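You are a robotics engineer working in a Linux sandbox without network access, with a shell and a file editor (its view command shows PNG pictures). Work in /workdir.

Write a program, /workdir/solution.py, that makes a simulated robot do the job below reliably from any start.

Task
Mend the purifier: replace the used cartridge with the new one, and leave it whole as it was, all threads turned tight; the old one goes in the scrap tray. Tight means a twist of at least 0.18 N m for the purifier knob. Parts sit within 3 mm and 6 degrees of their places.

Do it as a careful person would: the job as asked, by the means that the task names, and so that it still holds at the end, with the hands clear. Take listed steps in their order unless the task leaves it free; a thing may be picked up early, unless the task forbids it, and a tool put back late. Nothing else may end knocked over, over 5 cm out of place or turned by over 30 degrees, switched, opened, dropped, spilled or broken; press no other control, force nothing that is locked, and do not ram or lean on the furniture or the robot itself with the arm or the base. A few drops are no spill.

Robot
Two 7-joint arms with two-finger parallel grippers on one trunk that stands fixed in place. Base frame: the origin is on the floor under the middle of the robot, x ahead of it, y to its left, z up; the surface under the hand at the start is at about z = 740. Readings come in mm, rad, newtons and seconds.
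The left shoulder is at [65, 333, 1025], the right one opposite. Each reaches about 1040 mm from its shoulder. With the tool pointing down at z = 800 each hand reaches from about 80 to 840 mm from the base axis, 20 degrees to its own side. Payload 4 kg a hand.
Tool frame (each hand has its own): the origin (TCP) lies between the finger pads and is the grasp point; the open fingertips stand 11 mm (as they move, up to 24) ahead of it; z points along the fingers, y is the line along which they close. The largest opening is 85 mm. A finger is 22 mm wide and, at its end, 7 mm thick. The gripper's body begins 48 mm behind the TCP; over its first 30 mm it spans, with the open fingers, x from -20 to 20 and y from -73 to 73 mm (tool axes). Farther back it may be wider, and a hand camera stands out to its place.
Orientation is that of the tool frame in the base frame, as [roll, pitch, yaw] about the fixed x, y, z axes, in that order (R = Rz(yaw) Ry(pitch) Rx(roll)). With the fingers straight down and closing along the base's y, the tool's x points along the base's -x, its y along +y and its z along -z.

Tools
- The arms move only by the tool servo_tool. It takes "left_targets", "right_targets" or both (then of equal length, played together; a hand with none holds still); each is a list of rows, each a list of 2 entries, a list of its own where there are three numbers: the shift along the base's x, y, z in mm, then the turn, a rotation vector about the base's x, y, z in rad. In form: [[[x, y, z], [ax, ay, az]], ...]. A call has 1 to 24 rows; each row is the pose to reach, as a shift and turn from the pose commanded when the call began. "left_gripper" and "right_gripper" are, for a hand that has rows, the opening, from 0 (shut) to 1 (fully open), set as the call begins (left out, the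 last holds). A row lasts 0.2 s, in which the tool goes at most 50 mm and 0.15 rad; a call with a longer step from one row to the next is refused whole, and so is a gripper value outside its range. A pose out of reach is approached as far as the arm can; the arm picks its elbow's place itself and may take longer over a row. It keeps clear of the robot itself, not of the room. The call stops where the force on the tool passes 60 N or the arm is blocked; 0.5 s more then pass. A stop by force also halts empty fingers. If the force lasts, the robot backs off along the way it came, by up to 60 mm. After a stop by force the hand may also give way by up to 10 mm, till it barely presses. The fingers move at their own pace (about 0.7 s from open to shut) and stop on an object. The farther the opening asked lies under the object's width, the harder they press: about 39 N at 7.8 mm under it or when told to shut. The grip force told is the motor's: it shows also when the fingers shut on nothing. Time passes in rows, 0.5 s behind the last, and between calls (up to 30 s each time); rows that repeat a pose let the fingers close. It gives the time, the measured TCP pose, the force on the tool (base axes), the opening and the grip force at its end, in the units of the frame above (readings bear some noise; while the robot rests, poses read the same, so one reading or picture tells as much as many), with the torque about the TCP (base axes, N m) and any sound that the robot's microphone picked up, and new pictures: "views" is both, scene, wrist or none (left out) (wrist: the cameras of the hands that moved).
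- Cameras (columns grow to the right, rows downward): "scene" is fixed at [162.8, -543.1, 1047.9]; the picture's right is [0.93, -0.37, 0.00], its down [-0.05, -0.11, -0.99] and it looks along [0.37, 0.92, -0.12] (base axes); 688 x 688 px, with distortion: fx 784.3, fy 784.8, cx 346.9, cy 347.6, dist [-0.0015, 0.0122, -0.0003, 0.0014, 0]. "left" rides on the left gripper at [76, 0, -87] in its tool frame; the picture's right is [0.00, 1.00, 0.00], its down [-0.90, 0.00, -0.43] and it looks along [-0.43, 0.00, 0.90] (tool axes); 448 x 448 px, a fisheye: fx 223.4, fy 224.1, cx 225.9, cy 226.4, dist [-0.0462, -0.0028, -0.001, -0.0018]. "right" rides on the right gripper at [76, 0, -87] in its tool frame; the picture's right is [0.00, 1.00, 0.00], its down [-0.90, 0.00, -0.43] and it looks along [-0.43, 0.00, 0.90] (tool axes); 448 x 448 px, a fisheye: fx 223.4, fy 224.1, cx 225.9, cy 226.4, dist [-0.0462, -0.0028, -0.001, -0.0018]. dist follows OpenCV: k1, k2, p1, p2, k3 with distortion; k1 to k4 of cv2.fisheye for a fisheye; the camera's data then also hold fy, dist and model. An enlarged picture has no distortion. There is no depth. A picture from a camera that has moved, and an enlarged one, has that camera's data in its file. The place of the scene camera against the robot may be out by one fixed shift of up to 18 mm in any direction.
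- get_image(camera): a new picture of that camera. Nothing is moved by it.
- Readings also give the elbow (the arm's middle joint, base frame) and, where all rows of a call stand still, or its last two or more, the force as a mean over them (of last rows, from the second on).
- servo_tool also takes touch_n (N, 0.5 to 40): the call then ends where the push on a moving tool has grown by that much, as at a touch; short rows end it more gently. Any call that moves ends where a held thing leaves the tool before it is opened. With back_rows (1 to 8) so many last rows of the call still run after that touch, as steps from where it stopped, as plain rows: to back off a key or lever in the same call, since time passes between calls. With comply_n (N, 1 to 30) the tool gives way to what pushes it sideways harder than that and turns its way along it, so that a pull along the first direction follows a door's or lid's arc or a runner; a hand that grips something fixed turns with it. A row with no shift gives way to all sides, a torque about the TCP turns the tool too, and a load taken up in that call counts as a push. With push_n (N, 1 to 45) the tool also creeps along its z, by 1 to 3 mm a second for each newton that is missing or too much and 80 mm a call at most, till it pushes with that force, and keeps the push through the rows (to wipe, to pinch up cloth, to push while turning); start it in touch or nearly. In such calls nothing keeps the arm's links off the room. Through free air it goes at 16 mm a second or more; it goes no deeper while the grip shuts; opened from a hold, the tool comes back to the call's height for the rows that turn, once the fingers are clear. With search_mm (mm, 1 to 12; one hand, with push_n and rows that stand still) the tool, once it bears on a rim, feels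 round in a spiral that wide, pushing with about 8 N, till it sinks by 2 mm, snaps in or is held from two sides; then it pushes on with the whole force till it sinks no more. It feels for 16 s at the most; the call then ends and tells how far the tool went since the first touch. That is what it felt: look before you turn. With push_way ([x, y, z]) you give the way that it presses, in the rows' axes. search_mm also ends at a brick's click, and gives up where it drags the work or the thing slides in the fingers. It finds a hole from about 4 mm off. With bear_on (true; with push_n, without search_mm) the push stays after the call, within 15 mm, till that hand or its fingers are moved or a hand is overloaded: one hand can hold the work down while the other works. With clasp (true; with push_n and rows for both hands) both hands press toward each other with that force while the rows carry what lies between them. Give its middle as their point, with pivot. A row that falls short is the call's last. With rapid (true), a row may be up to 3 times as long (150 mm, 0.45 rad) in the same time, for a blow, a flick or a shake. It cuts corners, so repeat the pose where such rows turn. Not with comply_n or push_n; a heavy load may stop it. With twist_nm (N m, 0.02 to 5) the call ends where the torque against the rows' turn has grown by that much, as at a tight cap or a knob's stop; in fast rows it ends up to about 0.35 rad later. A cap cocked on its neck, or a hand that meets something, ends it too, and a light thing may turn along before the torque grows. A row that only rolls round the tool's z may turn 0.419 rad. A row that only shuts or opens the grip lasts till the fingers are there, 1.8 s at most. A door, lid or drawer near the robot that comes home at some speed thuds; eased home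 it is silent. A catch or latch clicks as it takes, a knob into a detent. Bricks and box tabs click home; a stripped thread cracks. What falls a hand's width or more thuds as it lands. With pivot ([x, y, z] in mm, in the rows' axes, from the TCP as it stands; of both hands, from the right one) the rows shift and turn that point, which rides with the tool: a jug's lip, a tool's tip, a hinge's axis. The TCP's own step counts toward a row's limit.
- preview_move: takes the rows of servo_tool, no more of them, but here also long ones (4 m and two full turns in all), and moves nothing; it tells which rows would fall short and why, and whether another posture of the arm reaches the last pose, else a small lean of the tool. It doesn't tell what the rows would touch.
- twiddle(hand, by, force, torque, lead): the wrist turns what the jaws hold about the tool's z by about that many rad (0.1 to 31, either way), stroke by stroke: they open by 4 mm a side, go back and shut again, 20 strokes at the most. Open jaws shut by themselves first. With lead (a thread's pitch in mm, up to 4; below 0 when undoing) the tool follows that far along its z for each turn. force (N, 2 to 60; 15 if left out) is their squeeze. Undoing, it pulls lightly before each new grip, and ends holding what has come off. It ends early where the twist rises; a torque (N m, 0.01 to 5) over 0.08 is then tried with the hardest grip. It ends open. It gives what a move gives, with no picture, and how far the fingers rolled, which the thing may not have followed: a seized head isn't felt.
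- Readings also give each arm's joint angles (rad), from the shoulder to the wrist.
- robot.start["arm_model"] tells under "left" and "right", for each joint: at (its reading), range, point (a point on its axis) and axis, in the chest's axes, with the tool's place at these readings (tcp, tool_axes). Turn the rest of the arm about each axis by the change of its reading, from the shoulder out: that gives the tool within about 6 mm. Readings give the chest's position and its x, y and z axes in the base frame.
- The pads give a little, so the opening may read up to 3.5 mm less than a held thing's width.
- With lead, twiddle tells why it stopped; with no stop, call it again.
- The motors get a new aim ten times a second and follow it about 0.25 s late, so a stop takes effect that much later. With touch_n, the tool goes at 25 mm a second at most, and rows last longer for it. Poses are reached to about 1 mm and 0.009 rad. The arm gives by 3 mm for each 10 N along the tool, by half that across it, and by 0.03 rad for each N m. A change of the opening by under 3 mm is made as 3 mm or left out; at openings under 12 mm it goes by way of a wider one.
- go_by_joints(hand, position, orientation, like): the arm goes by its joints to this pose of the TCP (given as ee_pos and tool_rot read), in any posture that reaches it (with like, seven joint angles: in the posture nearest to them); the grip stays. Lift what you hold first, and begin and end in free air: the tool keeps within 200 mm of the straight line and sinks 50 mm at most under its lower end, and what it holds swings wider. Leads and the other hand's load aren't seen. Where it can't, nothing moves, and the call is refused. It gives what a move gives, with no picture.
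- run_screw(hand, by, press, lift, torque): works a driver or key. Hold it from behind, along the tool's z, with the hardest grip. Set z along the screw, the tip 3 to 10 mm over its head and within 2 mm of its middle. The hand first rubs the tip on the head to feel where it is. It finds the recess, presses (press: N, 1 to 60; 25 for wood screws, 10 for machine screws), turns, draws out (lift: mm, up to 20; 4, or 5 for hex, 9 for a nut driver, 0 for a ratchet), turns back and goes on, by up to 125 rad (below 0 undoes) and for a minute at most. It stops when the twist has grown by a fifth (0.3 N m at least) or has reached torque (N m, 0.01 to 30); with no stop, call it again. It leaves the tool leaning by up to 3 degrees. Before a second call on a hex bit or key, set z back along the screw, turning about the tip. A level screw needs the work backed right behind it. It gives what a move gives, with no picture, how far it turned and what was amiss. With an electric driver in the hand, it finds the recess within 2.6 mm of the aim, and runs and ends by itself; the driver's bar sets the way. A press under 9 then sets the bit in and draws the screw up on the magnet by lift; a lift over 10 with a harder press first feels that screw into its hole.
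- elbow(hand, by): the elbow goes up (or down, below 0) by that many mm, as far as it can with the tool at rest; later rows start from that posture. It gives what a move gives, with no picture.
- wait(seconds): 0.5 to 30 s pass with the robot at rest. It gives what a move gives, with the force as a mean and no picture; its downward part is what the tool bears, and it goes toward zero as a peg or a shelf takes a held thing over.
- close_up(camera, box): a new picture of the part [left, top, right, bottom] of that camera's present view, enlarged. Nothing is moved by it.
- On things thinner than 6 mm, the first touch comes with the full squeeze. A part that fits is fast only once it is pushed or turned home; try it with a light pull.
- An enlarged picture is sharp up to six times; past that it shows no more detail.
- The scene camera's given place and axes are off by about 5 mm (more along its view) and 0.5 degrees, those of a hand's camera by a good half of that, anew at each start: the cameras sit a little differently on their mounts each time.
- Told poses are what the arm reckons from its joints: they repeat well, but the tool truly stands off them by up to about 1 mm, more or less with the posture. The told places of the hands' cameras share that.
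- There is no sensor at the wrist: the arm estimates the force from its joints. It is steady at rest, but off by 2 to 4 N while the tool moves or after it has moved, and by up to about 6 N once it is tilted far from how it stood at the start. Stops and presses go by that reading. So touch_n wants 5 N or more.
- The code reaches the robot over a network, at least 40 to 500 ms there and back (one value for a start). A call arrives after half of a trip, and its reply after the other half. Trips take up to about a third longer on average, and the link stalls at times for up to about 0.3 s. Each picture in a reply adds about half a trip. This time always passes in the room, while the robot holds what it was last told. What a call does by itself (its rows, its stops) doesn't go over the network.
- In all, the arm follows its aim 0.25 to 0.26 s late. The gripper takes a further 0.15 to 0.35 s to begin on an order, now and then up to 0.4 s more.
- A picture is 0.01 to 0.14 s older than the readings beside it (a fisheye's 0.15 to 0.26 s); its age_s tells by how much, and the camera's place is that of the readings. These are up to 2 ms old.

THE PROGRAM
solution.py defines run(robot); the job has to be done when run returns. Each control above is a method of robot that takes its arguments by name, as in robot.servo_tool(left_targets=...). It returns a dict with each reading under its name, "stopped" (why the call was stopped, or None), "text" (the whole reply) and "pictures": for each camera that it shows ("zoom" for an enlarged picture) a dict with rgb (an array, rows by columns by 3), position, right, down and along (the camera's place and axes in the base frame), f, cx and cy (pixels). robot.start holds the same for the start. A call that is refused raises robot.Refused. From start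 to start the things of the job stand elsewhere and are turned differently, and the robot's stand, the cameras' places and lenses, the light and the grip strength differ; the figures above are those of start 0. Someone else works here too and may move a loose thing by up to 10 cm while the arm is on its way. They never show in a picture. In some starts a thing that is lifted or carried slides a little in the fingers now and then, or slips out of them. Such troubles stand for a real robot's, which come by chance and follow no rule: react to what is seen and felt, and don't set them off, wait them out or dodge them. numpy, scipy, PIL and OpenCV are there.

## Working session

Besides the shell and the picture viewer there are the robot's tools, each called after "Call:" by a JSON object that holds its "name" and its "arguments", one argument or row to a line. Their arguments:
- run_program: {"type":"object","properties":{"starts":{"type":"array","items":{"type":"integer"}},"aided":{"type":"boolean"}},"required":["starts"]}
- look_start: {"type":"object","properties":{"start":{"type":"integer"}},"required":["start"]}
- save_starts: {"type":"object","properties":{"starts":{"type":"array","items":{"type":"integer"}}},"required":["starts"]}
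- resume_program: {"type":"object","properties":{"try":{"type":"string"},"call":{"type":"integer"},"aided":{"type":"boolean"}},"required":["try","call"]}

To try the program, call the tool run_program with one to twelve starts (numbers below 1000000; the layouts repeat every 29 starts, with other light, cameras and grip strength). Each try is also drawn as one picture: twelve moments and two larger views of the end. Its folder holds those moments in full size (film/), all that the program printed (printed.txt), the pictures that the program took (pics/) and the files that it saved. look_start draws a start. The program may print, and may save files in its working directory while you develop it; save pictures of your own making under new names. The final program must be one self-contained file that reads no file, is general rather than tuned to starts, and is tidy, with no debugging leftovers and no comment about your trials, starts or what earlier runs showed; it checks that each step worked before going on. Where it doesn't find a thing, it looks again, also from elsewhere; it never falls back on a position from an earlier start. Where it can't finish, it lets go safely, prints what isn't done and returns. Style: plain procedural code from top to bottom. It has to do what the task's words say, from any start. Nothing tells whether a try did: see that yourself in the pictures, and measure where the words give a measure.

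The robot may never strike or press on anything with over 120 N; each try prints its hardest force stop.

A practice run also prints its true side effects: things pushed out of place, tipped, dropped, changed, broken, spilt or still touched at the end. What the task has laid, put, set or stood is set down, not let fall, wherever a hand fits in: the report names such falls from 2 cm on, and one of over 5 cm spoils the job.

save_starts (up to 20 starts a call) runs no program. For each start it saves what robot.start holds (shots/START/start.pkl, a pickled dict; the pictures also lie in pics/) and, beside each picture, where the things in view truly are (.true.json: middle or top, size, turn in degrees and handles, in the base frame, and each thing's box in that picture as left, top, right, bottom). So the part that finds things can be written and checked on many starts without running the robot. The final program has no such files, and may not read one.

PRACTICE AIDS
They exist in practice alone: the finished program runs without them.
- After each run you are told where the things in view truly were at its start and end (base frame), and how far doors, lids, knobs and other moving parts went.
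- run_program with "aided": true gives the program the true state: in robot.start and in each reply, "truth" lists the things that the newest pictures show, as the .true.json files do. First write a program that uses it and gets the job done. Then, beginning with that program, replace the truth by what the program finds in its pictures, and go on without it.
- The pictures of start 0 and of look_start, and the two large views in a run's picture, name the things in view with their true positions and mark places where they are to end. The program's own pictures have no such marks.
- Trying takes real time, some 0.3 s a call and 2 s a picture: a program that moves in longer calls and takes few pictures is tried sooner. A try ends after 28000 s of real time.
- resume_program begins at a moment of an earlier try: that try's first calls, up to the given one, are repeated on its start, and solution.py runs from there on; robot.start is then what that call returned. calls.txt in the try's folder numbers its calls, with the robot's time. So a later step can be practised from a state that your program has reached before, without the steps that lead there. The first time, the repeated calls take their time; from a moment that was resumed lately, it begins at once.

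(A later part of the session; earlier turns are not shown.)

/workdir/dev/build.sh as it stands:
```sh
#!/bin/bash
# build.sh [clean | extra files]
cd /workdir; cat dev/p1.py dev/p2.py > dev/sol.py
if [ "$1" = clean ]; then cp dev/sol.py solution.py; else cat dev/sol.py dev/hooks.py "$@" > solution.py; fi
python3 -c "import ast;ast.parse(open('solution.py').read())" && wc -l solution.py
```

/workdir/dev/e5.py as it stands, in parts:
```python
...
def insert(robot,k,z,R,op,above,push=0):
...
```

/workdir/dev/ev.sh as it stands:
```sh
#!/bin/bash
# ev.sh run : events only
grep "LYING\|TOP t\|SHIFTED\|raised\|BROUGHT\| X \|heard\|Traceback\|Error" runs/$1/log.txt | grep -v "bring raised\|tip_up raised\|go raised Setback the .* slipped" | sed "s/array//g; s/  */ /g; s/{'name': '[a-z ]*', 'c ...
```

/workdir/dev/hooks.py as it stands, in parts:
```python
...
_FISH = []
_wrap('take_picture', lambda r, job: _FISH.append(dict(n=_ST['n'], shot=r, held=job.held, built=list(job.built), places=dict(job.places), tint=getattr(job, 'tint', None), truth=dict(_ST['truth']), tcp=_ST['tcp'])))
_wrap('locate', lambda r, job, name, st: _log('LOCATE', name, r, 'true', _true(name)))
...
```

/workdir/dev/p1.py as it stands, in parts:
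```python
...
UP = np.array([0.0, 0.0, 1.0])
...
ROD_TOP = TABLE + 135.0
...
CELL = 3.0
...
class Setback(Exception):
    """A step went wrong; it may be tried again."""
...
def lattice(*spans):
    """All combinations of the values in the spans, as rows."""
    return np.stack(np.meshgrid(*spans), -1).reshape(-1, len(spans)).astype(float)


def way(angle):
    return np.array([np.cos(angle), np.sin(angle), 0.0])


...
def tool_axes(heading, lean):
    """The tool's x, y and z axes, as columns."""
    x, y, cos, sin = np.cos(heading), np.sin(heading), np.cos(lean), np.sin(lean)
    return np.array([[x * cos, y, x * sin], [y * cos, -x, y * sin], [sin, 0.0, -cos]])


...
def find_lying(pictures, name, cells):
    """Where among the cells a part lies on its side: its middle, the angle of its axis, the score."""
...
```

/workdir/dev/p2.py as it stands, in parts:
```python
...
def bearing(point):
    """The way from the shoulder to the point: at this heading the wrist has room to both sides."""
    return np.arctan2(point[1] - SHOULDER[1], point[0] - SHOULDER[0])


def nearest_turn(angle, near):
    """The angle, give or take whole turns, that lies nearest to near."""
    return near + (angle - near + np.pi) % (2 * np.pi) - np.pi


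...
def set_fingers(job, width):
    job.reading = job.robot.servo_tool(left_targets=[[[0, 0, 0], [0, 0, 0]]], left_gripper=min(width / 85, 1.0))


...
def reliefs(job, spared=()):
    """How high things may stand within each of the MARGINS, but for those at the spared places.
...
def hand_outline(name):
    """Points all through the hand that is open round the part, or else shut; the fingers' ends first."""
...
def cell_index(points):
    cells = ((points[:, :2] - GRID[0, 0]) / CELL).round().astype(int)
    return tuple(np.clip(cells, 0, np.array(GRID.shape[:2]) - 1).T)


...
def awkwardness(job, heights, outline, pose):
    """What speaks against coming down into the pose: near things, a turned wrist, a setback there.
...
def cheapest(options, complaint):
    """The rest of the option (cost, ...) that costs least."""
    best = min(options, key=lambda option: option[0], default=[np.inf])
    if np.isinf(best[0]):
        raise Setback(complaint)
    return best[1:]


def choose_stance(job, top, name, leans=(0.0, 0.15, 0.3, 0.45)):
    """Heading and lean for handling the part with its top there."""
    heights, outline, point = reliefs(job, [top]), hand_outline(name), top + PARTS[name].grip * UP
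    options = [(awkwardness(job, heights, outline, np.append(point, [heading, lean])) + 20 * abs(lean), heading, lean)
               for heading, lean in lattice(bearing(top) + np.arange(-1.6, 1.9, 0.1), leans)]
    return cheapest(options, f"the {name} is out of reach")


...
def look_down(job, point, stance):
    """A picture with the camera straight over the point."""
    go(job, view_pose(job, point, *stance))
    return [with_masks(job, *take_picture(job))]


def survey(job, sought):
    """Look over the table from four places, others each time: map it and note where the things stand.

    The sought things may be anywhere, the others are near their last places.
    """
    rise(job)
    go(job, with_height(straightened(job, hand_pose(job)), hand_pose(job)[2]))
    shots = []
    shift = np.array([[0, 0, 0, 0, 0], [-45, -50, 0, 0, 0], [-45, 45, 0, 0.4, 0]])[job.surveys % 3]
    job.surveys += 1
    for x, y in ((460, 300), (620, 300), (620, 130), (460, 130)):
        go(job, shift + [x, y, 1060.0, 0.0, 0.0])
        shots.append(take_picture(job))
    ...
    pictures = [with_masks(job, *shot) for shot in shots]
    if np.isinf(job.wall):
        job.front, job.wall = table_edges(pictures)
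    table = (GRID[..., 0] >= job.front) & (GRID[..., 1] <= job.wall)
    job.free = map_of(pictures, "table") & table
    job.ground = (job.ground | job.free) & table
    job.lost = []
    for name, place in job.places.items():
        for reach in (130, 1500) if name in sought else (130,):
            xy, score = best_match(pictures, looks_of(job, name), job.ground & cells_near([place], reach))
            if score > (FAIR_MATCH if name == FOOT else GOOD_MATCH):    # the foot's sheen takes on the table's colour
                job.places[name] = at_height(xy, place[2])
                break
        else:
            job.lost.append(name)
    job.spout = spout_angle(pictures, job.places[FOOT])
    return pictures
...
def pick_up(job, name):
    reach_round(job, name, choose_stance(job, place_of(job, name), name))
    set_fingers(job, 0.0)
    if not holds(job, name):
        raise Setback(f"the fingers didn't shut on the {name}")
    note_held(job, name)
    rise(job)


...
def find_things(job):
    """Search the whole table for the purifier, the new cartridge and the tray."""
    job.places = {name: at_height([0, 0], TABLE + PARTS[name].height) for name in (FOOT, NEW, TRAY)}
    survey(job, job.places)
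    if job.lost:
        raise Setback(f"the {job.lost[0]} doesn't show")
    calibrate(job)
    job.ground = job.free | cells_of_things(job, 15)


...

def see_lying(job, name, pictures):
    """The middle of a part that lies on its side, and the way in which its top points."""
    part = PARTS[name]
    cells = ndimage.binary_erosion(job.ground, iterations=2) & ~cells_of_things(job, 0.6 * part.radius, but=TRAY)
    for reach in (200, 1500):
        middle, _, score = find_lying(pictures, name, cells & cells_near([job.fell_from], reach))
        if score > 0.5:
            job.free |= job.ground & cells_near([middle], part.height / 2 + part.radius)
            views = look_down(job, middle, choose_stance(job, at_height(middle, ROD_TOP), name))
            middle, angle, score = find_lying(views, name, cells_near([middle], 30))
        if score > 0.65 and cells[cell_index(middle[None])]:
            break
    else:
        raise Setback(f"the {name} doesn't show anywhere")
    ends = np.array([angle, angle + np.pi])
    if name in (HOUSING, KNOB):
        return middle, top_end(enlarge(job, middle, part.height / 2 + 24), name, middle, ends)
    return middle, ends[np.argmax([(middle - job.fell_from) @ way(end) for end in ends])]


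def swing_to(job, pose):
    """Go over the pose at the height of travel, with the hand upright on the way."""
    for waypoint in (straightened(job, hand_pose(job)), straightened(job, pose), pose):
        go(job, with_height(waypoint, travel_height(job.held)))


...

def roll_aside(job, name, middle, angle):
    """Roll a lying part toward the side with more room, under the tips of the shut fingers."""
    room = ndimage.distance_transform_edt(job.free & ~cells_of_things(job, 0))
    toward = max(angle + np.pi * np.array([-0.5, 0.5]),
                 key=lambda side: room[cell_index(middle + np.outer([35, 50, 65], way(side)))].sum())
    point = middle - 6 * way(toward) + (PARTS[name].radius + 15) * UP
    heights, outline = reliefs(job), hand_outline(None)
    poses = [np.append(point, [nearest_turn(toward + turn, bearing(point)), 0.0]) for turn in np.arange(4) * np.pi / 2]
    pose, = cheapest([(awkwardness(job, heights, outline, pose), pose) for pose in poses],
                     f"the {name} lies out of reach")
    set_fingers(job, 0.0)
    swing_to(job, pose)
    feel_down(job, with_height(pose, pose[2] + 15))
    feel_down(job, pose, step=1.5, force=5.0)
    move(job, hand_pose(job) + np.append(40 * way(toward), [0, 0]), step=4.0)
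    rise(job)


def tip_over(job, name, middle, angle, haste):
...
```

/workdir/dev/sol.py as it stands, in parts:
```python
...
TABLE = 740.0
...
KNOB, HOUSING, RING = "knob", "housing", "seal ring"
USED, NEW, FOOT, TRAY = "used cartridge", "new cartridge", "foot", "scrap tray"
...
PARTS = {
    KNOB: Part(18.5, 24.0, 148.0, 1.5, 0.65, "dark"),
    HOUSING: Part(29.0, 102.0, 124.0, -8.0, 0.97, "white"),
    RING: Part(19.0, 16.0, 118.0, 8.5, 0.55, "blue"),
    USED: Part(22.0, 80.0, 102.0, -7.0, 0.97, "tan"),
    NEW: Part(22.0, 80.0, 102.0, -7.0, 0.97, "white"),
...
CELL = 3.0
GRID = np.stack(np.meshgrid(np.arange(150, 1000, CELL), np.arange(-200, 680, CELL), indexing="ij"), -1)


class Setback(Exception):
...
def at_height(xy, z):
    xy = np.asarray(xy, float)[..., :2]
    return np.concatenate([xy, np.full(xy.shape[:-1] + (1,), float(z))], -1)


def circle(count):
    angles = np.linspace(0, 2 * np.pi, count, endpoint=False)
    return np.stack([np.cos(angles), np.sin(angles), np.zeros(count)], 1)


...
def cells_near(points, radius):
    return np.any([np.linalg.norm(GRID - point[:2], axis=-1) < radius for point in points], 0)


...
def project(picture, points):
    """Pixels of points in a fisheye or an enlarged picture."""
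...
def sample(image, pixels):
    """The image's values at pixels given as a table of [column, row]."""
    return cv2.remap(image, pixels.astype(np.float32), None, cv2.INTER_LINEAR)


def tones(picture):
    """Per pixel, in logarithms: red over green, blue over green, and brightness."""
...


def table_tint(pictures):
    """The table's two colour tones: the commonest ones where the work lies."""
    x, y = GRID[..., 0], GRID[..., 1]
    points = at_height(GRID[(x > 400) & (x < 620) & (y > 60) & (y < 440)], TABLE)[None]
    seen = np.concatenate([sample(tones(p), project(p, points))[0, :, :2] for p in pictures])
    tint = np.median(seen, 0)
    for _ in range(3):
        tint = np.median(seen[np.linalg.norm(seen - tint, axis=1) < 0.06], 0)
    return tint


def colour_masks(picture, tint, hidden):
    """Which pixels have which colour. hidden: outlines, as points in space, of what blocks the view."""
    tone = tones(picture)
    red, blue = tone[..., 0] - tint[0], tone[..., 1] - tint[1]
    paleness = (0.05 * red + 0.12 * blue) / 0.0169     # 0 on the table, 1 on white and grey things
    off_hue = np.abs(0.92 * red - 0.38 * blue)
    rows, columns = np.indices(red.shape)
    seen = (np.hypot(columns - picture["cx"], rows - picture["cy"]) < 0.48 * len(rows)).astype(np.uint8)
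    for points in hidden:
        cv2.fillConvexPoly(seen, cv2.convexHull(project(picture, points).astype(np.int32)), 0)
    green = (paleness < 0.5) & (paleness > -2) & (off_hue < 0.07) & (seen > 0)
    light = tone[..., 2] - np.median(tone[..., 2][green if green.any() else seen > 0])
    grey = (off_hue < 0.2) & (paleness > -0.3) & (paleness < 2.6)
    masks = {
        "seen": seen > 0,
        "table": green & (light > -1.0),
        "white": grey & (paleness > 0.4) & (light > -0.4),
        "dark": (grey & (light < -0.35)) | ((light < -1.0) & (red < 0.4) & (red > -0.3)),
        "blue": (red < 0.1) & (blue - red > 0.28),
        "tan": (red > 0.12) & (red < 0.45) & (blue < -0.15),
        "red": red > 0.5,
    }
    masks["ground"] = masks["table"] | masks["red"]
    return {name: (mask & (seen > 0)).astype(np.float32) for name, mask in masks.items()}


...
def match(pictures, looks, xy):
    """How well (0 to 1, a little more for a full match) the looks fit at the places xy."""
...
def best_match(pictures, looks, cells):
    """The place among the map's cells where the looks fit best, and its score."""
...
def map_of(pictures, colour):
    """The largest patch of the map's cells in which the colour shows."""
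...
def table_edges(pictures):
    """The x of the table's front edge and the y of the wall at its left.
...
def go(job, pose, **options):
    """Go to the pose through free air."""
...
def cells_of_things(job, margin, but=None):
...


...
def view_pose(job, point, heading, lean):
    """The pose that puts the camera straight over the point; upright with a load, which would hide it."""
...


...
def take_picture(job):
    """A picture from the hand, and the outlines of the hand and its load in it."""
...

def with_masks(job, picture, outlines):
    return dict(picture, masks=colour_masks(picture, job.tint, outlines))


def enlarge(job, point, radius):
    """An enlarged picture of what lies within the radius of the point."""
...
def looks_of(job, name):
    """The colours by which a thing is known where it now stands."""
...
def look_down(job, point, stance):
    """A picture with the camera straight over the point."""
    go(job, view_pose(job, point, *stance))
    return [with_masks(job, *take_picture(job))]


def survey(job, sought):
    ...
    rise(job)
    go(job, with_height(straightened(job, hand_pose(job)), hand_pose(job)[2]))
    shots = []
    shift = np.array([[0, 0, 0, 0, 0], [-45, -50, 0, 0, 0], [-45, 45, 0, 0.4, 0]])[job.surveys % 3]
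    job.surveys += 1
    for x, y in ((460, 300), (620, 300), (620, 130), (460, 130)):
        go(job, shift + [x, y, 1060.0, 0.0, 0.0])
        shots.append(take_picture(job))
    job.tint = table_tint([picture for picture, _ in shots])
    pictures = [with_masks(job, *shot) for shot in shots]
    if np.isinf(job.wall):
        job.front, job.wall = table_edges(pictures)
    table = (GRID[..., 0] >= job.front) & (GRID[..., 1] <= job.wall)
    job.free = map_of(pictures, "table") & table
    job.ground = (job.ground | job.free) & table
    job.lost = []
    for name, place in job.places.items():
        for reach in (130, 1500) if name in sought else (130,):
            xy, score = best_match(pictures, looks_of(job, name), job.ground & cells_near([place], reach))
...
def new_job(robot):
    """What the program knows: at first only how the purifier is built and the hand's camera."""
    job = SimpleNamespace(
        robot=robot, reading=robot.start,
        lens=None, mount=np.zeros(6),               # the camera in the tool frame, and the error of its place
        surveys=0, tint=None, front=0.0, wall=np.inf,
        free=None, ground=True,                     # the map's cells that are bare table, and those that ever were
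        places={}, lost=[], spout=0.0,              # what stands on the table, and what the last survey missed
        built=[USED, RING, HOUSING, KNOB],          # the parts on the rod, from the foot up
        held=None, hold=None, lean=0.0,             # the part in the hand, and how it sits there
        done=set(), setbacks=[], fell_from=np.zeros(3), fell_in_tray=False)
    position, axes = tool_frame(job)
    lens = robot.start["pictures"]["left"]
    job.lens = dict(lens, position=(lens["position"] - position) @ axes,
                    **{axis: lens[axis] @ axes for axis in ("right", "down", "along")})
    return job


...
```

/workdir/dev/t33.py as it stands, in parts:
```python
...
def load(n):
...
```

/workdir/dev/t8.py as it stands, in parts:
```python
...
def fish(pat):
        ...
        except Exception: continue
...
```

View /workdir/dev/a.png

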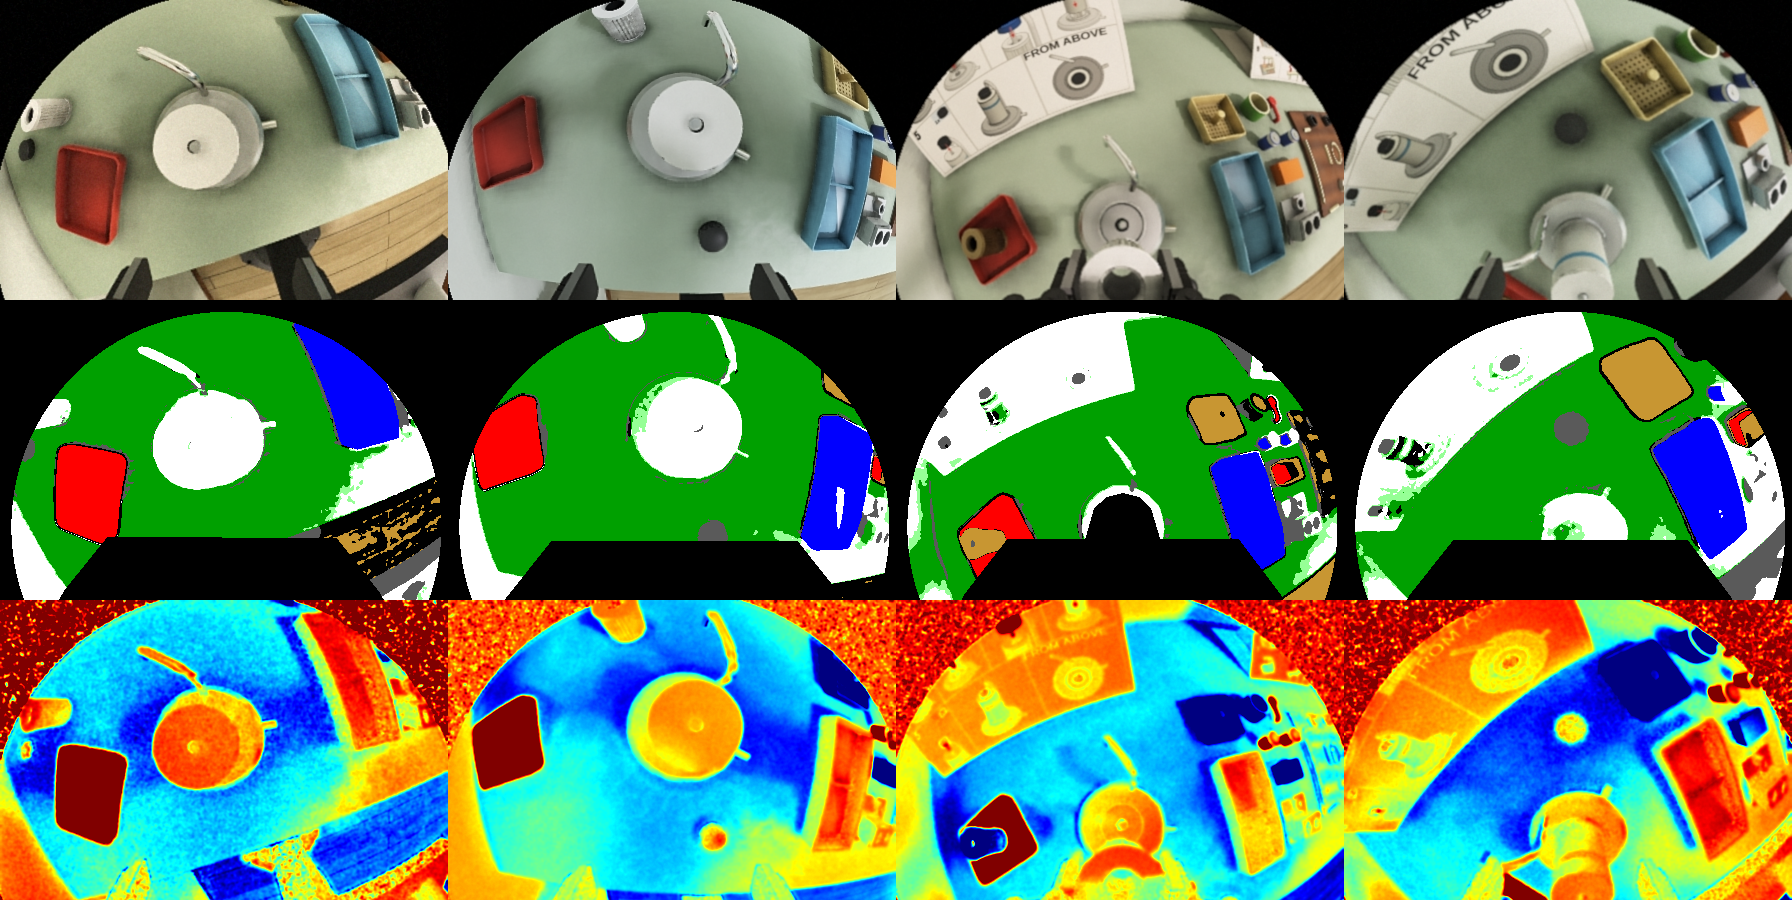

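```bash
cd /workdir; cp dev/sol.py dev/sol045.py; python3 - <<'E'
p='dev/p1.py'; s=open(p).read()
def rep(a,b):
    global s
    assert s.count(a)==1,(a,s.count(a)); s=s.replace(a,b)
i=s.index('def table_tint'); j=s.index('def colour_masks')
s=s[:i]+'''def table_tone(pictures, cells):
    """The table's tones: the commonest ones in those cells of the map."""
    points = at_height(GRID[cells], TABLE)[None]
    seen = np.concatenate([sample(tones(picture), project(picture, points))[0] for picture in pictures])
    tone = np.median(seen, 0)
    for _ in range(3):
        off = np.linalg.norm((seen - tone)[:, :2], axis=1)
        tone = np.median(seen[off < off.min() + 0.06], 0)
    return tone


'''+s[j:]
rep('''def colour_masks(picture, tint, hidden):
    """Which pixels have which colour. hidden: outlines, as points in space, of what blocks the view."""
    tone = tones(picture)
    red, blue = tone[..., 0] - tint[0], tone[..., 1] - tint[1]
''','''def with_masks(picture, hidden, table):
    """The picture with masks of which pixels have which colour, as compared with the table's tones.

    hidden: outlines, as points in space, of what blocks the view.
    """
    red, blue, light = np.moveaxis(tones(picture) - table, 2, 0)
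''')
rep('''    green = (paleness < 0.5) & (paleness > -2) & (off_hue < 0.07) & (seen > 0)
    light = tone[..., 2] - np.median(tone[..., 2][green if green.any() else seen > 0])
''','')
rep('''"table": green & (light > -1.0),''','''"table": (off_hue < 0.07) & (paleness > -2) & (paleness < 0.5) & (light > -1.0),''')
rep('''    return {name: (mask & (seen > 0)).astype(np.float32) for name, mask in masks.items()}''',
'''    return dict(picture, masks={name: (mask & (seen > 0)).astype(np.float32) for name, mask in masks.items()})''')
rep('''indexing="ij"), -1)
''','''indexing="ij"), -1)
WORK_AREA = (np.abs(GRID - [510, 250]) < [110, 190]).all(-1)     # before the left arm: mostly bare table
''')
open(p,'w').write(s)
p='dev/p2.py'; s=open(p).read()
rep('''def with_masks(job, picture, outlines):
    return dict(picture, masks=colour_masks(picture, job.tint, outlines))


''','')
rep('''    """A picture with the camera straight over the point."""
    go(job, view_pose(job, point, *stance))
    return [with_masks(job, *take_picture(job))]
''','''    """A picture from straight over the point. Shade and sheen vary, so the nearest table sets its colours."""
    go(job, view_pose(job, point, *stance))
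    picture, hidden = take_picture(job)
    bare = job.free & ~cells_of_things(job, 10)
    distance = np.linalg.norm(GRID - point[:2], axis=-1)
    near = bare & (distance <= np.sort(distance[bare])[:3000].max())
    return [with_masks(picture, hidden, table_tone([picture], near))]
''')
rep('''    job.tint = table_tint([picture for picture, _ in shots])
    pictures = [with_masks(job, *shot) for shot in shots]
''','''    tone = table_tone([picture for picture, _ in shots], WORK_AREA)
    pictures = [with_masks(*shot, tone) for shot in shots]
''')
rep("surveys=0, tint=None, front","surveys=0, front")
open(p,'w').write(s)
E
dev/build.sh; cat > dev/t34.py <<'E'
import sys,pickle,glob,os; sys.path.insert(0,'dev')
from sol import *
import sol045 as old
from multiprocessing import Pool
TN={KNOB: 'purifier knob', HOUSING: 'purifier housing', RING: 'seal ring', USED: 'used cartridge', NEW: 'new cartridge', FOOT: 'purifier foot', TRAY: 'scrap tray'}
V=['old',1500,3000]
def one(run):
    F=pickle.load(open(run+'/fish.pkl','rb'))
    if len(F)<6 or 'places' not in F[0] or np.abs(F[0]['places'][FOOT][:2]).max()>0 or not F[5]['truth'] or len(F[0]['built'])<4: return None
    shots=[f['shot'] for f in F[:4]]
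    tint=old.table_tint([p for p,_ in shots]); S={}
    tone=table_tone([p for p,_ in shots],WORK_AREA)
    T={}
    for f in F[:5]: T.update(f['truth'])
    for vn,pics in (('old',[dict(p,masks=old.colour_masks(p,tint,o)) for p,o in shots]),('new',[with_masks(*s,tone) for s in shots])):
        front,wall=table_edges(pics); table=(GRID[...,0]>=front)&(GRID[...,1]<=wall); free=map_of(pics,'table')&table
        job=SimpleNamespace(places={n:np.array([0,0,TABLE+PARTS[n].height]) for n in (FOOT,NEW,TRAY)},built=[USED,RING,HOUSING,KNOB])
        r=dict(front=front,wall=wall,free=int(free.sum()))
        for n in (FOOT,NEW,TRAY):
            t=T.get(TN[KNOB if n==FOOT else n])
            if t is None or n==FOOT and t['centre'][2]<870: continue
            near=cells_near([np.array(t['centre'])],45 if n!=NEW else 25)
            xy,s=best_match(pics,looks_of(job,n),near); _,s2=best_match(pics,looks_of(job,n),table&~cells_near([np.array(t['centre'])],80))
            r[n]=(s,s2,np.linalg.norm(xy-t['centre'][:2]))
        S[vn]=r
    out=[]
    for f in F[4:]:
        p,o=f['shot']
        if abs(f['tcp'][0][2]-1060)<3 or run in('runs/040_start85',): continue
        for n,pl in f['places'].items():
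            if np.linalg.norm(p['position'][:2]-pl[:2])>6 or n==f['held']: continue
            t=f['truth'].get(TN[n])
            if t is None or t['tilt']>5 or n not in (FOOT,TRAY) and t['foot_top_z'][0]>750: continue
            c=np.array(t['centre'][:2])
            top=None
            if n==FOOT:
                a=np.radians(t['yaw']+122); c=c+np.array([[np.cos(a),-np.sin(a)],[np.sin(a),np.cos(a)]])@[-9,15]
                on=[k for k in (USED,NEW,RING,HOUSING,KNOB) if TN[k] in f['truth'] and np.linalg.norm(f['truth'][TN[k]]['centre'][:2]-c)<5 and abs(f['truth'][TN[k]]['foot_top_z'][1]-TABLE-PARTS[k].seat)<9]
                top=on[-1] if on else None
                if top!=(f['built'][-1] if f['built'] else None): continue
            if np.linalg.norm(c-pl[:2])>20: continue
            for vn in V:
                j=SimpleNamespace(places=f['places'],built=f['built'])
                if vn=='old': pic=[dict(p,masks=old.colour_masks(p,tint if f['tint'] is None else f['tint'],o))]
                else:
                    bare=free&~cells_of_things(j,10); d=np.linalg.norm(GRID-pl[:2],axis=-1)
                    pic=[with_masks(p,o,table_tone([p],bare&(d<=np.sort(d[bare])[:vn].max())))]
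                xy,s=best_match(pic,looks_of(j,n),cells_near([pl],40))
                st=match(pic,looks_of(j,n),c[None])[0]
                out.append((run,f['n'],n,top,vn,s,st,np.linalg.norm(xy-c)))
    return run,S,out
if __name__=='__main__':
    runs=sorted(os.path.dirname(p) for p in glob.glob('runs/*/fish.pkl'))
    cv2.setNumThreads(1)
    with Pool(2) as P: A=[r for r in P.map(one,runs,1) if r]
    pickle.dump(A,open('dev/t34.pkl','wb')); R=[x for r in A for x in r[2]]
    np.set_printoptions(precision=2,suppress=True,linewidth=200)
    for key in sorted({(r[2],str(r[3])) for r in R}):
        print(key)
        for vn in V:
            a=np.array([r[5:8] for r in R if (r[2],str(r[3]))==key and r[4]==vn])
            print('   %-8s'%vn,len(a),'best',np.sort(a[:,0])[:3],'true',np.sort(a[:,1])[:4],'off',np.sort(a[:,2])[::-1][:4].round())
    for n in (FOOT,NEW,TRAY):
        for vn in ('old','new'):
            a=np.array([S[vn][n] for _,S,_ in A if n in S[vn] and S['old'][n][0]>0.45]); print(' survey',vn,n,len(a),'low',np.sort(a[:,0])[:5],'false',np.sort(a[:,1])[::-1][:4],'gap',np.sort(a[:,0]-a[:,1])[:4],'err',np.sort(a[:,2])[::-1][:3])
    for k in ('front','wall','free'):
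        d=sorted(int(S['new'][k]-S['old'][k]) for _,S,_ in A); print(k,d[:4],d[len(d)//2],d[-4:])
E
time OMP_NUM_THREADS=1 python3 dev/t34.py
```

```text
1284 solution.py
('foot', 'None')
   old      49 best [0.58 0.61 0.76] true [0.23 0.41 0.49 0.53] off [15. 13. 12. 12.]
   1500     49 best [1.03 1.04 1.04] true [1.02 1.02 1.03 1.04] off [10.  8.  6.  4.]
   3000     49 best [1.03 1.04 1.04] true [1.02 1.02 1.03 1.04] off [10.  8.  5.  4.]
('foot', 'housing')
   old      149 best [0.15 0.18 0.21] true [0.   0.01 0.02 0.03] off [12. 11. 11. 10.]
   1500     149 best [1.04 1.05 1.05] true [1.04 1.04 1.04 1.04] off [6. 4. 4. 3.]
   3000     149 best [1.04 1.04 1.04] true [1.04 1.04 1.04 1.04] off [6. 4. 4. 4.]
('foot', 'knob')
   old      212 best [0.73 0.8  0.92] true [0.37 0.49 0.61 0.61] off [10.  8.  7.  5.]
   1500     212 best [1.03 1.03 1.03] true [0.85 0.92 0.92 0.95] off [6. 5. 5. 5.]
   3000     212 best [1.02 1.03 1.03] true [0.86 0.88 0.92 0.96] off [5. 5. 5. 5.]
('foot', 'new cartridge')
   old      88 best [0.96 1.01 1.02] true [0.95 0.96 0.96 1.02] off [4. 3. 2. 2.]
   1500     88 best [1.04 1.04 1.05] true [1.03 1.04 1.04 1.04] off [2. 2. 2. 2.]
   3000     88 best [1.04 1.04 1.04] true [1.03 1.03 1.04 1.04] off [2. 2. 2. 2.]
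('foot', 'seal ring')
   old      140 best [0.89 1.01 1.02] true [0.74 0.96 0.98 0.99] off [4. 3. 3. 3.]
   1500     140 best [1.04 1.04 1.04] true [1.04 1.04 1.04 1.04] off [3. 3. 3. 3.]
   3000     140 best [1.04 1.04 1.04] true [1.04 1.04 1.04 1.04] off [3. 3. 3. 3.]
('foot', 'used cartridge')
   old      53 best [0.85 1.03 1.03] true [0.59 1.03 1.03 1.03] off [7. 3. 2. 2.]
   1500     53 best [1.04 1.04 1.04] true [1.03 1.04 1.04 1.04] off [3. 2. 2. 2.]
   3000     53 best [1.04 1.04 1.04] true [1.03 1.04 1.04 1.04] off [3. 3. 2. 2.]
('housing', 'None')
   old      96 best [1.05 1.05 1.05] true [1.04 1.04 1.04 1.04] off [2. 2. 2. 2.]
   1500     96 best [1.04 1.05 1.05] true [1.04 1.04 1.04 1.04] off [2. 2. 2. 2.]
   3000     96 best [1.04 1.05 1.05] true [1.03 1.03 1.04 1.04] off [2. 2. 2. 2.]
('knob', 'None')
   old      98 best [1.04 1.04 1.05] true [1.04 1.04 1.04 1.04] off [3. 3. 3. 3.]
   1500     98 best [1.03 1.04 1.05] true [1.03 1.03 1.04 1.04] off [5. 3. 3. 3.]
   3000     98 best [1.03 1.03 1.04] true [1.03 1.03 1.04 1.04] off [6. 4. 3. 3.]
('new cartridge', 'None')
   old      54 best [1.04 1.04 1.04] true [1.04 1.04 1.04 1.04] off [2. 2. 2. 2.]
   1500     54 best [1.04 1.04 1.04] true [1.04 1.04 1.04 1.04] off [2. 2. 2. 1.]
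   3000     54 best [1.04 1.04 1.04] true [1.04 1.04 1.04 1.04] off [2. 2. 2. 1.]
('scrap tray', 'None')
   old      205 best [1.05 1.05 1.05] true [1.05 1.05 1.05 1.05] off [4. 4. 4. 4.]
   1500     205 best [1.05 1.05 1.05] true [1.05 1.05 1.05 1.05] off [4. 4. 4. 4.]
   3000     205 best [1.05 1.05 1.05] true [1.05 1.05 1.05 1.05] off [4. 4. 4. 4.]
('seal ring', 'None')
   old      107 best [1.04 1.04 1.05] true [1.02 1.03 1.04 1.04] off [3. 3. 3. 3.]
   1500     107 best [1.04 1.04 1.05] true [1.02 1.03 1.04 1.04] off [3. 3. 3. 3.]
   3000     107 best [1.04 1.04 1.04] true [1.02 1.03 1.03 1.04] off [3. 3. 3. 3.]
('used cartridge', 'None')
   old      157 best [1.05 1.05 1.05] true [1.05 1.05 1.05 1.05] off [2. 2. 2. 2.]
   1500     157 best [1.05 1.05 1.05] true [1.05 1.05 1.05 1.05] off [2. 2. 2. 2.]
   3000     157 best [1.05 1.05 1.05] true [1.05 1.05 1.05 1.05] off [2. 2. 2. 2.]
 survey old foot 65 low [0.56 0.64 0.67 0.68 0.73] false [0.81 0.79 0.79 0.76] gap [0.13 0.19 0.21 0.23] err [16.38 16.28 15.46]
 survey new foot 65 low [0.56 0.69 0.7  0.74 0.75] false [0.83 0.79 0.78 0.78] gap [0.18 0.21 0.22 0.23] err [16.97 16.5  16.27]
 survey old new cartridge 65 low [1.01 1.01 1.01 1.02 1.02] false [0.86 0.83 0.78 0.77] gap [0.18 0.19 0.25 0.26] err [7.94 7.94 6.48]
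 survey new new cartridge 65 low [1.01 1.01 1.02 1.02 1.02] false [0.98 0.9  0.78 0.75] gap [0.04 0.14 0.25 0.27] err [8.08 7.96 6.55]
 survey old scrap tray 65 low [1.05 1.05 1.05 1.05 1.05] false [0.77 0.72 0.71 0.68] gap [0.28 0.33 0.34 0.37] err [11.17 10.07  9.88]
 survey new scrap tray 65 low [1.05 1.05 1.05 1.05 1.05] false [0.77 0.72 0.71 0.68] gap [0.28 0.33 0.34 0.37] err [11.17 10.07  9.88]
front [0, 0, 0, 0] 0 [0, 0, 0, 3]
wall [0, 0, 0, 0] 0 [0, 0, 0, 0]
free [-980, -344, -140, -111] -22 [0, 0, 0, 0]
real	2m24.844s
user	4m36.913s
sys	0m4.304s
```

```bash
cd /workdir; cat > dev/t35.py <<'E'
import sys,pickle; sys.path.insert(0,'dev')
from sol import *
from PIL import Image
A=pickle.load(open('dev/t34.pkl','rb'))
rows=sorted([(-S['new'][NEW][1],r,S['old'][NEW][1]) for r,S,_ in A if NEW in S['new'] and S['old'][NEW][0]>0.45])[:4]
rowsim=[]
for s,run,so in rows[:2]+[(0,'runs/044_start111',0)]:
    F=pickle.load(open(run+'/fish.pkl','rb')); shots=[f['shot'] for f in F[:4]]
    tone=table_tone([p for p,_ in shots],WORK_AREA); pics=[with_masks(*s,tone) for s in shots]
    print([table_tone([p],WORK_AREA)[2].round(2) for p in pics])
    front,wall=table_edges(pics); table=(GRID[...,0]>=front)&(GRID[...,1]<=wall)
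    job=SimpleNamespace(places={n:np.array([0,0,TABLE+PARTS[n].height]) for n in (FOOT,NEW,TRAY)},built=[USED,RING,HOUSING,KNOB])
    T={}
    for f in F[:5]: T.update(f['truth'])
    n=NEW if s else FOOT
    xy,s2=best_match(pics,looks_of(job,n),table&~cells_near([np.array(T['new cartridge' if s else 'purifier knob']['centre'])],80))
    print(run,s,so,xy,s2)
    ims=[]
    for p in pics:
        im=p['rgb'].copy(); q=project(p,at_height(xy,820 if s else 888)); cv2.circle(im,(int(q[0]),int(q[1])),6,(255,0,255),1); ims.append(im[:300])
    rowsim.append(np.hstack(ims))
Image.fromarray(np.vstack(rowsim)).save('dev/a.png')
E
python3 dev/t35.py
```

```text
[np.float32(5.22), np.float32(5.19), np.float32(5.18), np.float32(5.15)]
runs/039_start57 -0.9811205032718129 0.39141810344820666 [804.68248135 574.69976527] 0.9811205032718129
[np.float32(5.32), np.float32(5.25), np.float32(5.23), np.float32(5.27)]
runs/044_start104 -0.9042064971259879 0.8626700229951456 [ 489.670666   -197.78151482] 0.9042064971259879
[np.float32(5.03), np.float32(5.08), np.float32(5.04), np.float32(5.01)]
runs/044_start111 0 0 [318.          12.23775901] 0.7890746195663061
```

View /workdir/dev/a.png

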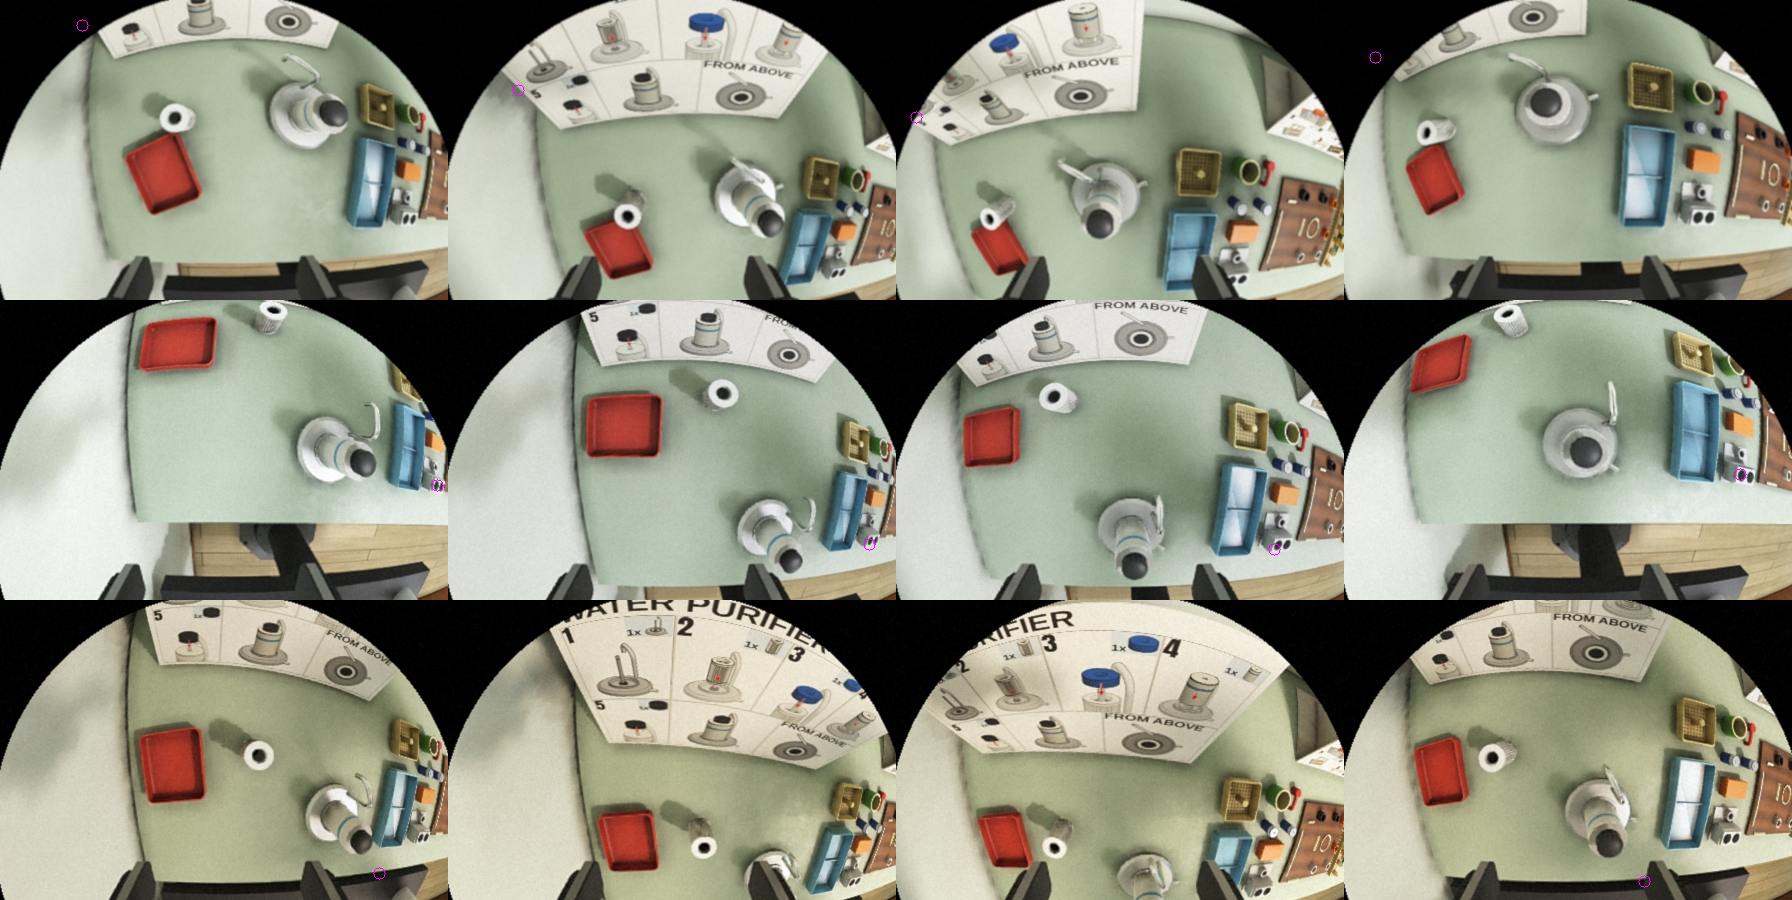

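```bash
cd /workdir; python3 - <<'E'
p='dev/p1.py'; s=open(p).read()
def rep(a,b):
    global s
    assert s.count(a)==1,(a,s.count(a)); s=s.replace(a,b)
rep('''WORK_AREA = (np.abs(GRID - [510, 250]) < [110, 190]).all(-1)     # before the left arm: mostly bare table
''','''BEFORE_ARM = np.array([510.0, 250.0, TABLE])                            # where the left hand works with ease
WORK_AREA = (np.abs(GRID - BEFORE_ARM[:2]) < [110, 190]).all(-1)
''')
s=s.replace("TABLE])                            # where","TABLE])    # where")
open(p,'w').write(s)
p='dev/p2.py'; s=open(p).read()
rep("def survey(job, sought):","def survey(job, sought, near=130.0):")
rep("    The sought things may be anywhere, the others are near their last places.\n","    Things are looked for that near to their last places, the sought ones then everywhere.\n")
rep("for reach in (130, 1500) if name in sought else (130,):","for reach in (near, np.inf) if name in sought else (near,):")
rep("np.sort(distance[bare])[:3000].max()","np.sort(distance[bare])[:2000].max()")
rep('''    """Search the whole table for the purifier, the new cartridge and the tray."""
    job.places = {name: at_height([0, 0], TABLE + PARTS[name].height) for name in (FOOT, NEW, TRAY)}
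    survey(job, job.places)
''','''    """Search the table for the purifier, the new cartridge and the tray."""
    job.places = {name: BEFORE_ARM + PARTS[name].height * UP for name in (FOOT, NEW, TRAY)}
    survey(job, job.places, near=350.0)
''')
i=s.index('def see_lying'); j=s.index('    ends = np.array([angle, angle + np.pi])')
s=s[:i]+'''def see_lying(job, name, pictures):
    """The middle of a part that lies on its side, and the way in which its top points."""
    part = PARTS[name]
    cells = ndimage.binary_erosion(job.ground, iterations=2) & ~cells_of_things(job, 0.6 * part.radius, but=TRAY)
    untried = cells.copy()
    for reach in (200, 300, np.inf, np.inf):
        guess, _, score = find_lying(pictures, name, untried & cells_near([job.fell_from], reach))
        if score < 0.5:
            continue
        untried &= ~cells_near([guess], 30)
        job.free |= job.ground & cells_near([guess], part.height / 2 + part.radius)
        try:
            stance = choose_stance(job, at_height(guess, ROD_TOP), name)
        except Setback:
            continue
        middle, angle, score = find_lying(look_down(job, guess, stance), name, cells_near([guess], 30))
        if score > 0.65 and cells[cell_index(middle[None])]:
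            break
    else:
        raise Setback(f"the {name} doesn't show anywhere within reach")
'''+s[j:]
i=s.index('def roll_aside'); j=s.index('    set_fingers(job, 0.0)\n    swing_to(job, pose)')
s=s[:i]+'''def roll_aside(job, name, middle, angle):
    """Roll a lying part toward more room and easier reach, under the tips of the shut fingers."""
    room = np.minimum(CELL * ndimage.distance_transform_edt(job.free & ~cells_of_things(job, 0)), 30)

    def appeal(side):
        path = middle + np.outer([35, 50, 65], way(side))
        return room[cell_index(path)].mean() - 0.1 * np.linalg.norm(path[1] - BEFORE_ARM)

    toward = max(angle + np.pi * np.array([-0.5, 0.5]), key=appeal)
    under_crest = middle - 6 * way(toward) + (PARTS[name].radius - 8) * UP
    heights, outline, options = reliefs(job), hand_outline(None), []
    for turn, lean in lattice(np.arange(8) * np.pi / 4, [0.0, -0.3, 0.3, -0.55, 0.55]):
        heading = nearest_turn(toward + turn, bearing(middle))
        lowest_edge = tool_axes(heading, lean) @ [-11 * np.sign(lean), 0, 23]
        pose = np.append(under_crest - lowest_edge, [heading, lean])
        options.append((awkwardness(job, heights, outline, pose) + 20 * abs(lean), pose))
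    pose, = cheapest(options, f"the {name} lies out of reach")
'''+s[j:]
open(p,'w').write(s)
E
cat dev/mk.py; sed -n 150,185p runs/045_start211/calls.txt | tr '\n' ';'; python3 -c "
import pickle;print(list(pickle.load(open('runs/046_start211/jobs.pkl','rb'))))"; dev/ev.sh 046_start211; grep -h "slipped\|thud" runs/0[1-4]*/log.txt | grep -c thud
```

```text
import sys,pickle,base64,zlib
run,key,step,fail=sys.argv[1],int(sys.argv[2]),int(sys.argv[3]),sys.argv[4]=='f'
b=base64.b64encode(zlib.compress(pickle.load(open(f'/workdir/runs/{run}/jobs.pkl','rb'))[key])).decode()
n=int(sys.argv[5]) if len(sys.argv)>5 else 1
open('/workdir/dev/xr.py','w').write(f'''
def _run(robot):
    import base64, zlib
    job = _restore(robot, _pk.loads(zlib.decompress(base64.b64decode("{b}"))))
    job.free = job.ground & ~cells_of_things(job, 0)
    first = [{int(fail)}]
    def step(job, *a):
        if first and first.pop(): raise Setback('test')
        bring(job, *a)
    for a in _STEPS[{step}:{step+n}]: persist(job, step, *a)
''')
150 463.9 s get_image;151 464.3 s close_up;152 465.7 s servo_tool;153 466.0 s get_image;154 466.4 s close_up;155 470.8 s servo_tool;156 471.0 s get_image;157 474.6 s servo_tool;158 474.8 s get_image;159 476.1 s servo_tool;160 477.5 s servo_tool;161 480.6 s servo_tool;162 480.9 s get_image;163 483.0 s servo_tool;164 483.2 s get_image;165 485.3 s servo_tool;166 485.6 s get_image;167 487.6 s servo_tool;168 487.9 s get_image;169 491.4 s servo_tool;170 491.6 s get_image;171 492.0 s close_up;172 493.5 s servo_tool;173 493.8 s get_image;174 494.2 s close_up;175 495.7 s servo_tool;176 496.0 s get_image;177 496.3 s close_up;178 500.5 s servo_tool;179 500.8 s get_image;180 502.1 s servo_tool;181 503.4 s servo_tool;182 506.4 s servo_tool;183 506.6 s get_image;184 508.7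 s servo_tool;185 509.0 s get_image;[28, 42, 58, 65, 80, 87, 116, 131, 138, 155, 162, 179, 187, 204, 211, 228, 236, 279, 284]
 58 316.4 BROUGHT knob None {'knob': (([475., 114., 764.]), 0, -73.0)
 80 352.9 BROUGHT housing None {'housing': (([516., 13., 842.]), 0, -137.0)
 94 373.9 servo 24 {'touch_n': 7.0} [475.0, 210.4, 896.2] [3.141, 0.002, -0.084] F [-0.7, -0.2, 0.9] Tz 0.03 w 26.0 0.4 j7 -0.202 ['heard: thud', 'stopped in row 7 (left 
131 434.8 BROUGHT seal ring None {'seal ring': (([714., 367., 756.]), 0, -41.0)
155 475.8 BROUGHT used cartridge scrap tray {'used cartridge': (([574., 347., 824.]), 0, -101.0)
179 515.2 BROUGHT new cartridge foot {'new cartridge': (([618., 116., 842.]), 0, -132.0)
204 554.6 BROUGHT seal ring foot {'seal ring': (([618., 116., 858.]), 0, -66.0)
228 592.5 BROUGHT housing foot {'housing': (([617., 117., 864.]), 0, -123.0)
279 842.6 BROUGHT knob foot {'knob': (([618., 116., 888.]), 0, -75.0)
284 848.0 BROUGHT used cartridge scrap tray {'used cartridge': (([574., 347., 824.]), 0, -101.0)
5
```

```bash
cd /workdir; sed -n 120,146p runs/045_start211/calls.txt | tr '\n' ';'; python3 - <<'E'
import sys,pickle,base64,zlib,numpy as np
st=pickle.loads(pickle.load(open('runs/046_start211/jobs.pkl','rb'))[155])
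st['places']['seal ring']=np.array([475,211,756.]); st['places'].pop('new cartridge'); st['fell_from']=np.array([699,241,900.]); st['setbacks']=[]
print(st['places'],st['done'])
pickle.dump({0:pickle.dumps(st)},open('runs/045_start211/jobs.pkl','wb'))
E
python3 dev/mk.py 045_start211 0 4 f 1; dev/build.sh dev/xr.py; sed -i "s/tint=getattr(job, 'tint', None), /tint=None, /" dev/hooks.py
```

```text
120 424.0 s servo_tool;121 426.1 s servo_tool;122 427.7 s servo_tool;123 427.9 s get_image;124 428.3 s close_up;125 429.8 s servo_tool;126 430.0 s get_image;127 432.4 s servo_tool;128 432.7 s get_image;129 433.1 s close_up;130 434.7 s servo_tool;131 440.3 s servo_tool;132 440.5 s close_up;133 443.0 s servo_tool;134 444.8 s servo_tool;135 446.5 s servo_tool;136 447.7 s servo_tool;137 448.8 s servo_tool;138 451.4 s servo_tool;139 451.6 s get_image;140 453.7 s servo_tool;141 453.9 s get_image;142 456.2 s servo_tool;143 456.4 s get_image;144 458.3 s servo_tool;145 458.6 s get_image;146 461.5 s servo_tool;{'foot': array([617.56301391, 116.19401737, 762.        ]), 'scrap tray': array([574.08106026, 346.55338492, 770.        ]), 'knob': array([478.91014611, 116.38164267, 764.        ]), 'housing': array([515.95172274,  15.45379887, 842.        ]), 'seal ring': array([475., 211., 756.]), 'used cartridge': array([574.16712096, 346.44332009, 824.        ])} {('housing', None), ('used cartridge', 'scrap tray'), ('seal ring', None), ('knob', None)}
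1308 solution.py
```

Call:
{"name": "resume_program", "arguments": {
  "try": "045_start211",
  "call": 136,
  "aided": true
}}

```text
start 211: the program ran to its end; ended at 934 s after 292 calls; force stops 0; side effects: none; picture: runs/047_start211/film.png
truly, at the start (base frame, mm): purifier foot middle [626.0, 101.0, 808.0], turned -123.0 degrees; new cartridge middle [699.0, 241.0, 780.0], turned -119.0 degrees; purifier housing middle [618.0, 116.0, 813.0], turned -123.0 degrees; purifier knob middle [618.0, 116.0, 876.0], turned -123.0 degrees; scrap tray top [573.0, 346.0, 744.0], turned 143.0 degrees; scrap tray middle [573.0, 346.0, 755.0], turned 143.0 degrees; water basin middle [597.0, -115.0, 760.0], turned -90.0 degrees; water pump middle [547.0, -245.0, 766.0], turned -90.0 degrees; battery cover middle [642.0, -245.0, 755.0], turned -90.0 degrees
truly, at the end (base frame, mm): purifier foot middle [626.0, 101.0, 808.0], turned -123.0 degrees; new cartridge middle [618.0, 116.0, 802.0], turned -157.0 degrees; seal ring middle [475.0, 211.0, 748.0], turned -107.0 degrees; purifier housing middle [516.0, 13.0, 791.0], turned -137.0 degrees; purifier knob middle [475.0, 114.0, 752.0], turned -74.0 degrees; used cartridge middle [572.0, 348.0, 784.0], turned -100.0 degrees; scrap tray top [569.0, 349.0, 744.0], turned 146.0 degrees; scrap tray middle [569.0, 349.0, 755.0], turned 146.0 degrees; water basin middle [597.0, -115.0, 760.0], turned -90.0 degrees; noodle strainer middle [769.0, -115.0, 761.0], turned -90.0 degrees; water pump middle [547.0, -245.0, 766.0], turned -90.0 degrees; battery middle [707.0, -210.0, 765.0], turned -90.0 degrees; battery cover middle [642.0, -245.0, 755.0], turned -90.0 degrees; leaflet middle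 [969.0, 244.0, 873.0], turned -88.0 degrees
Setback: test
Setback: the new cartridge won't stand up
```

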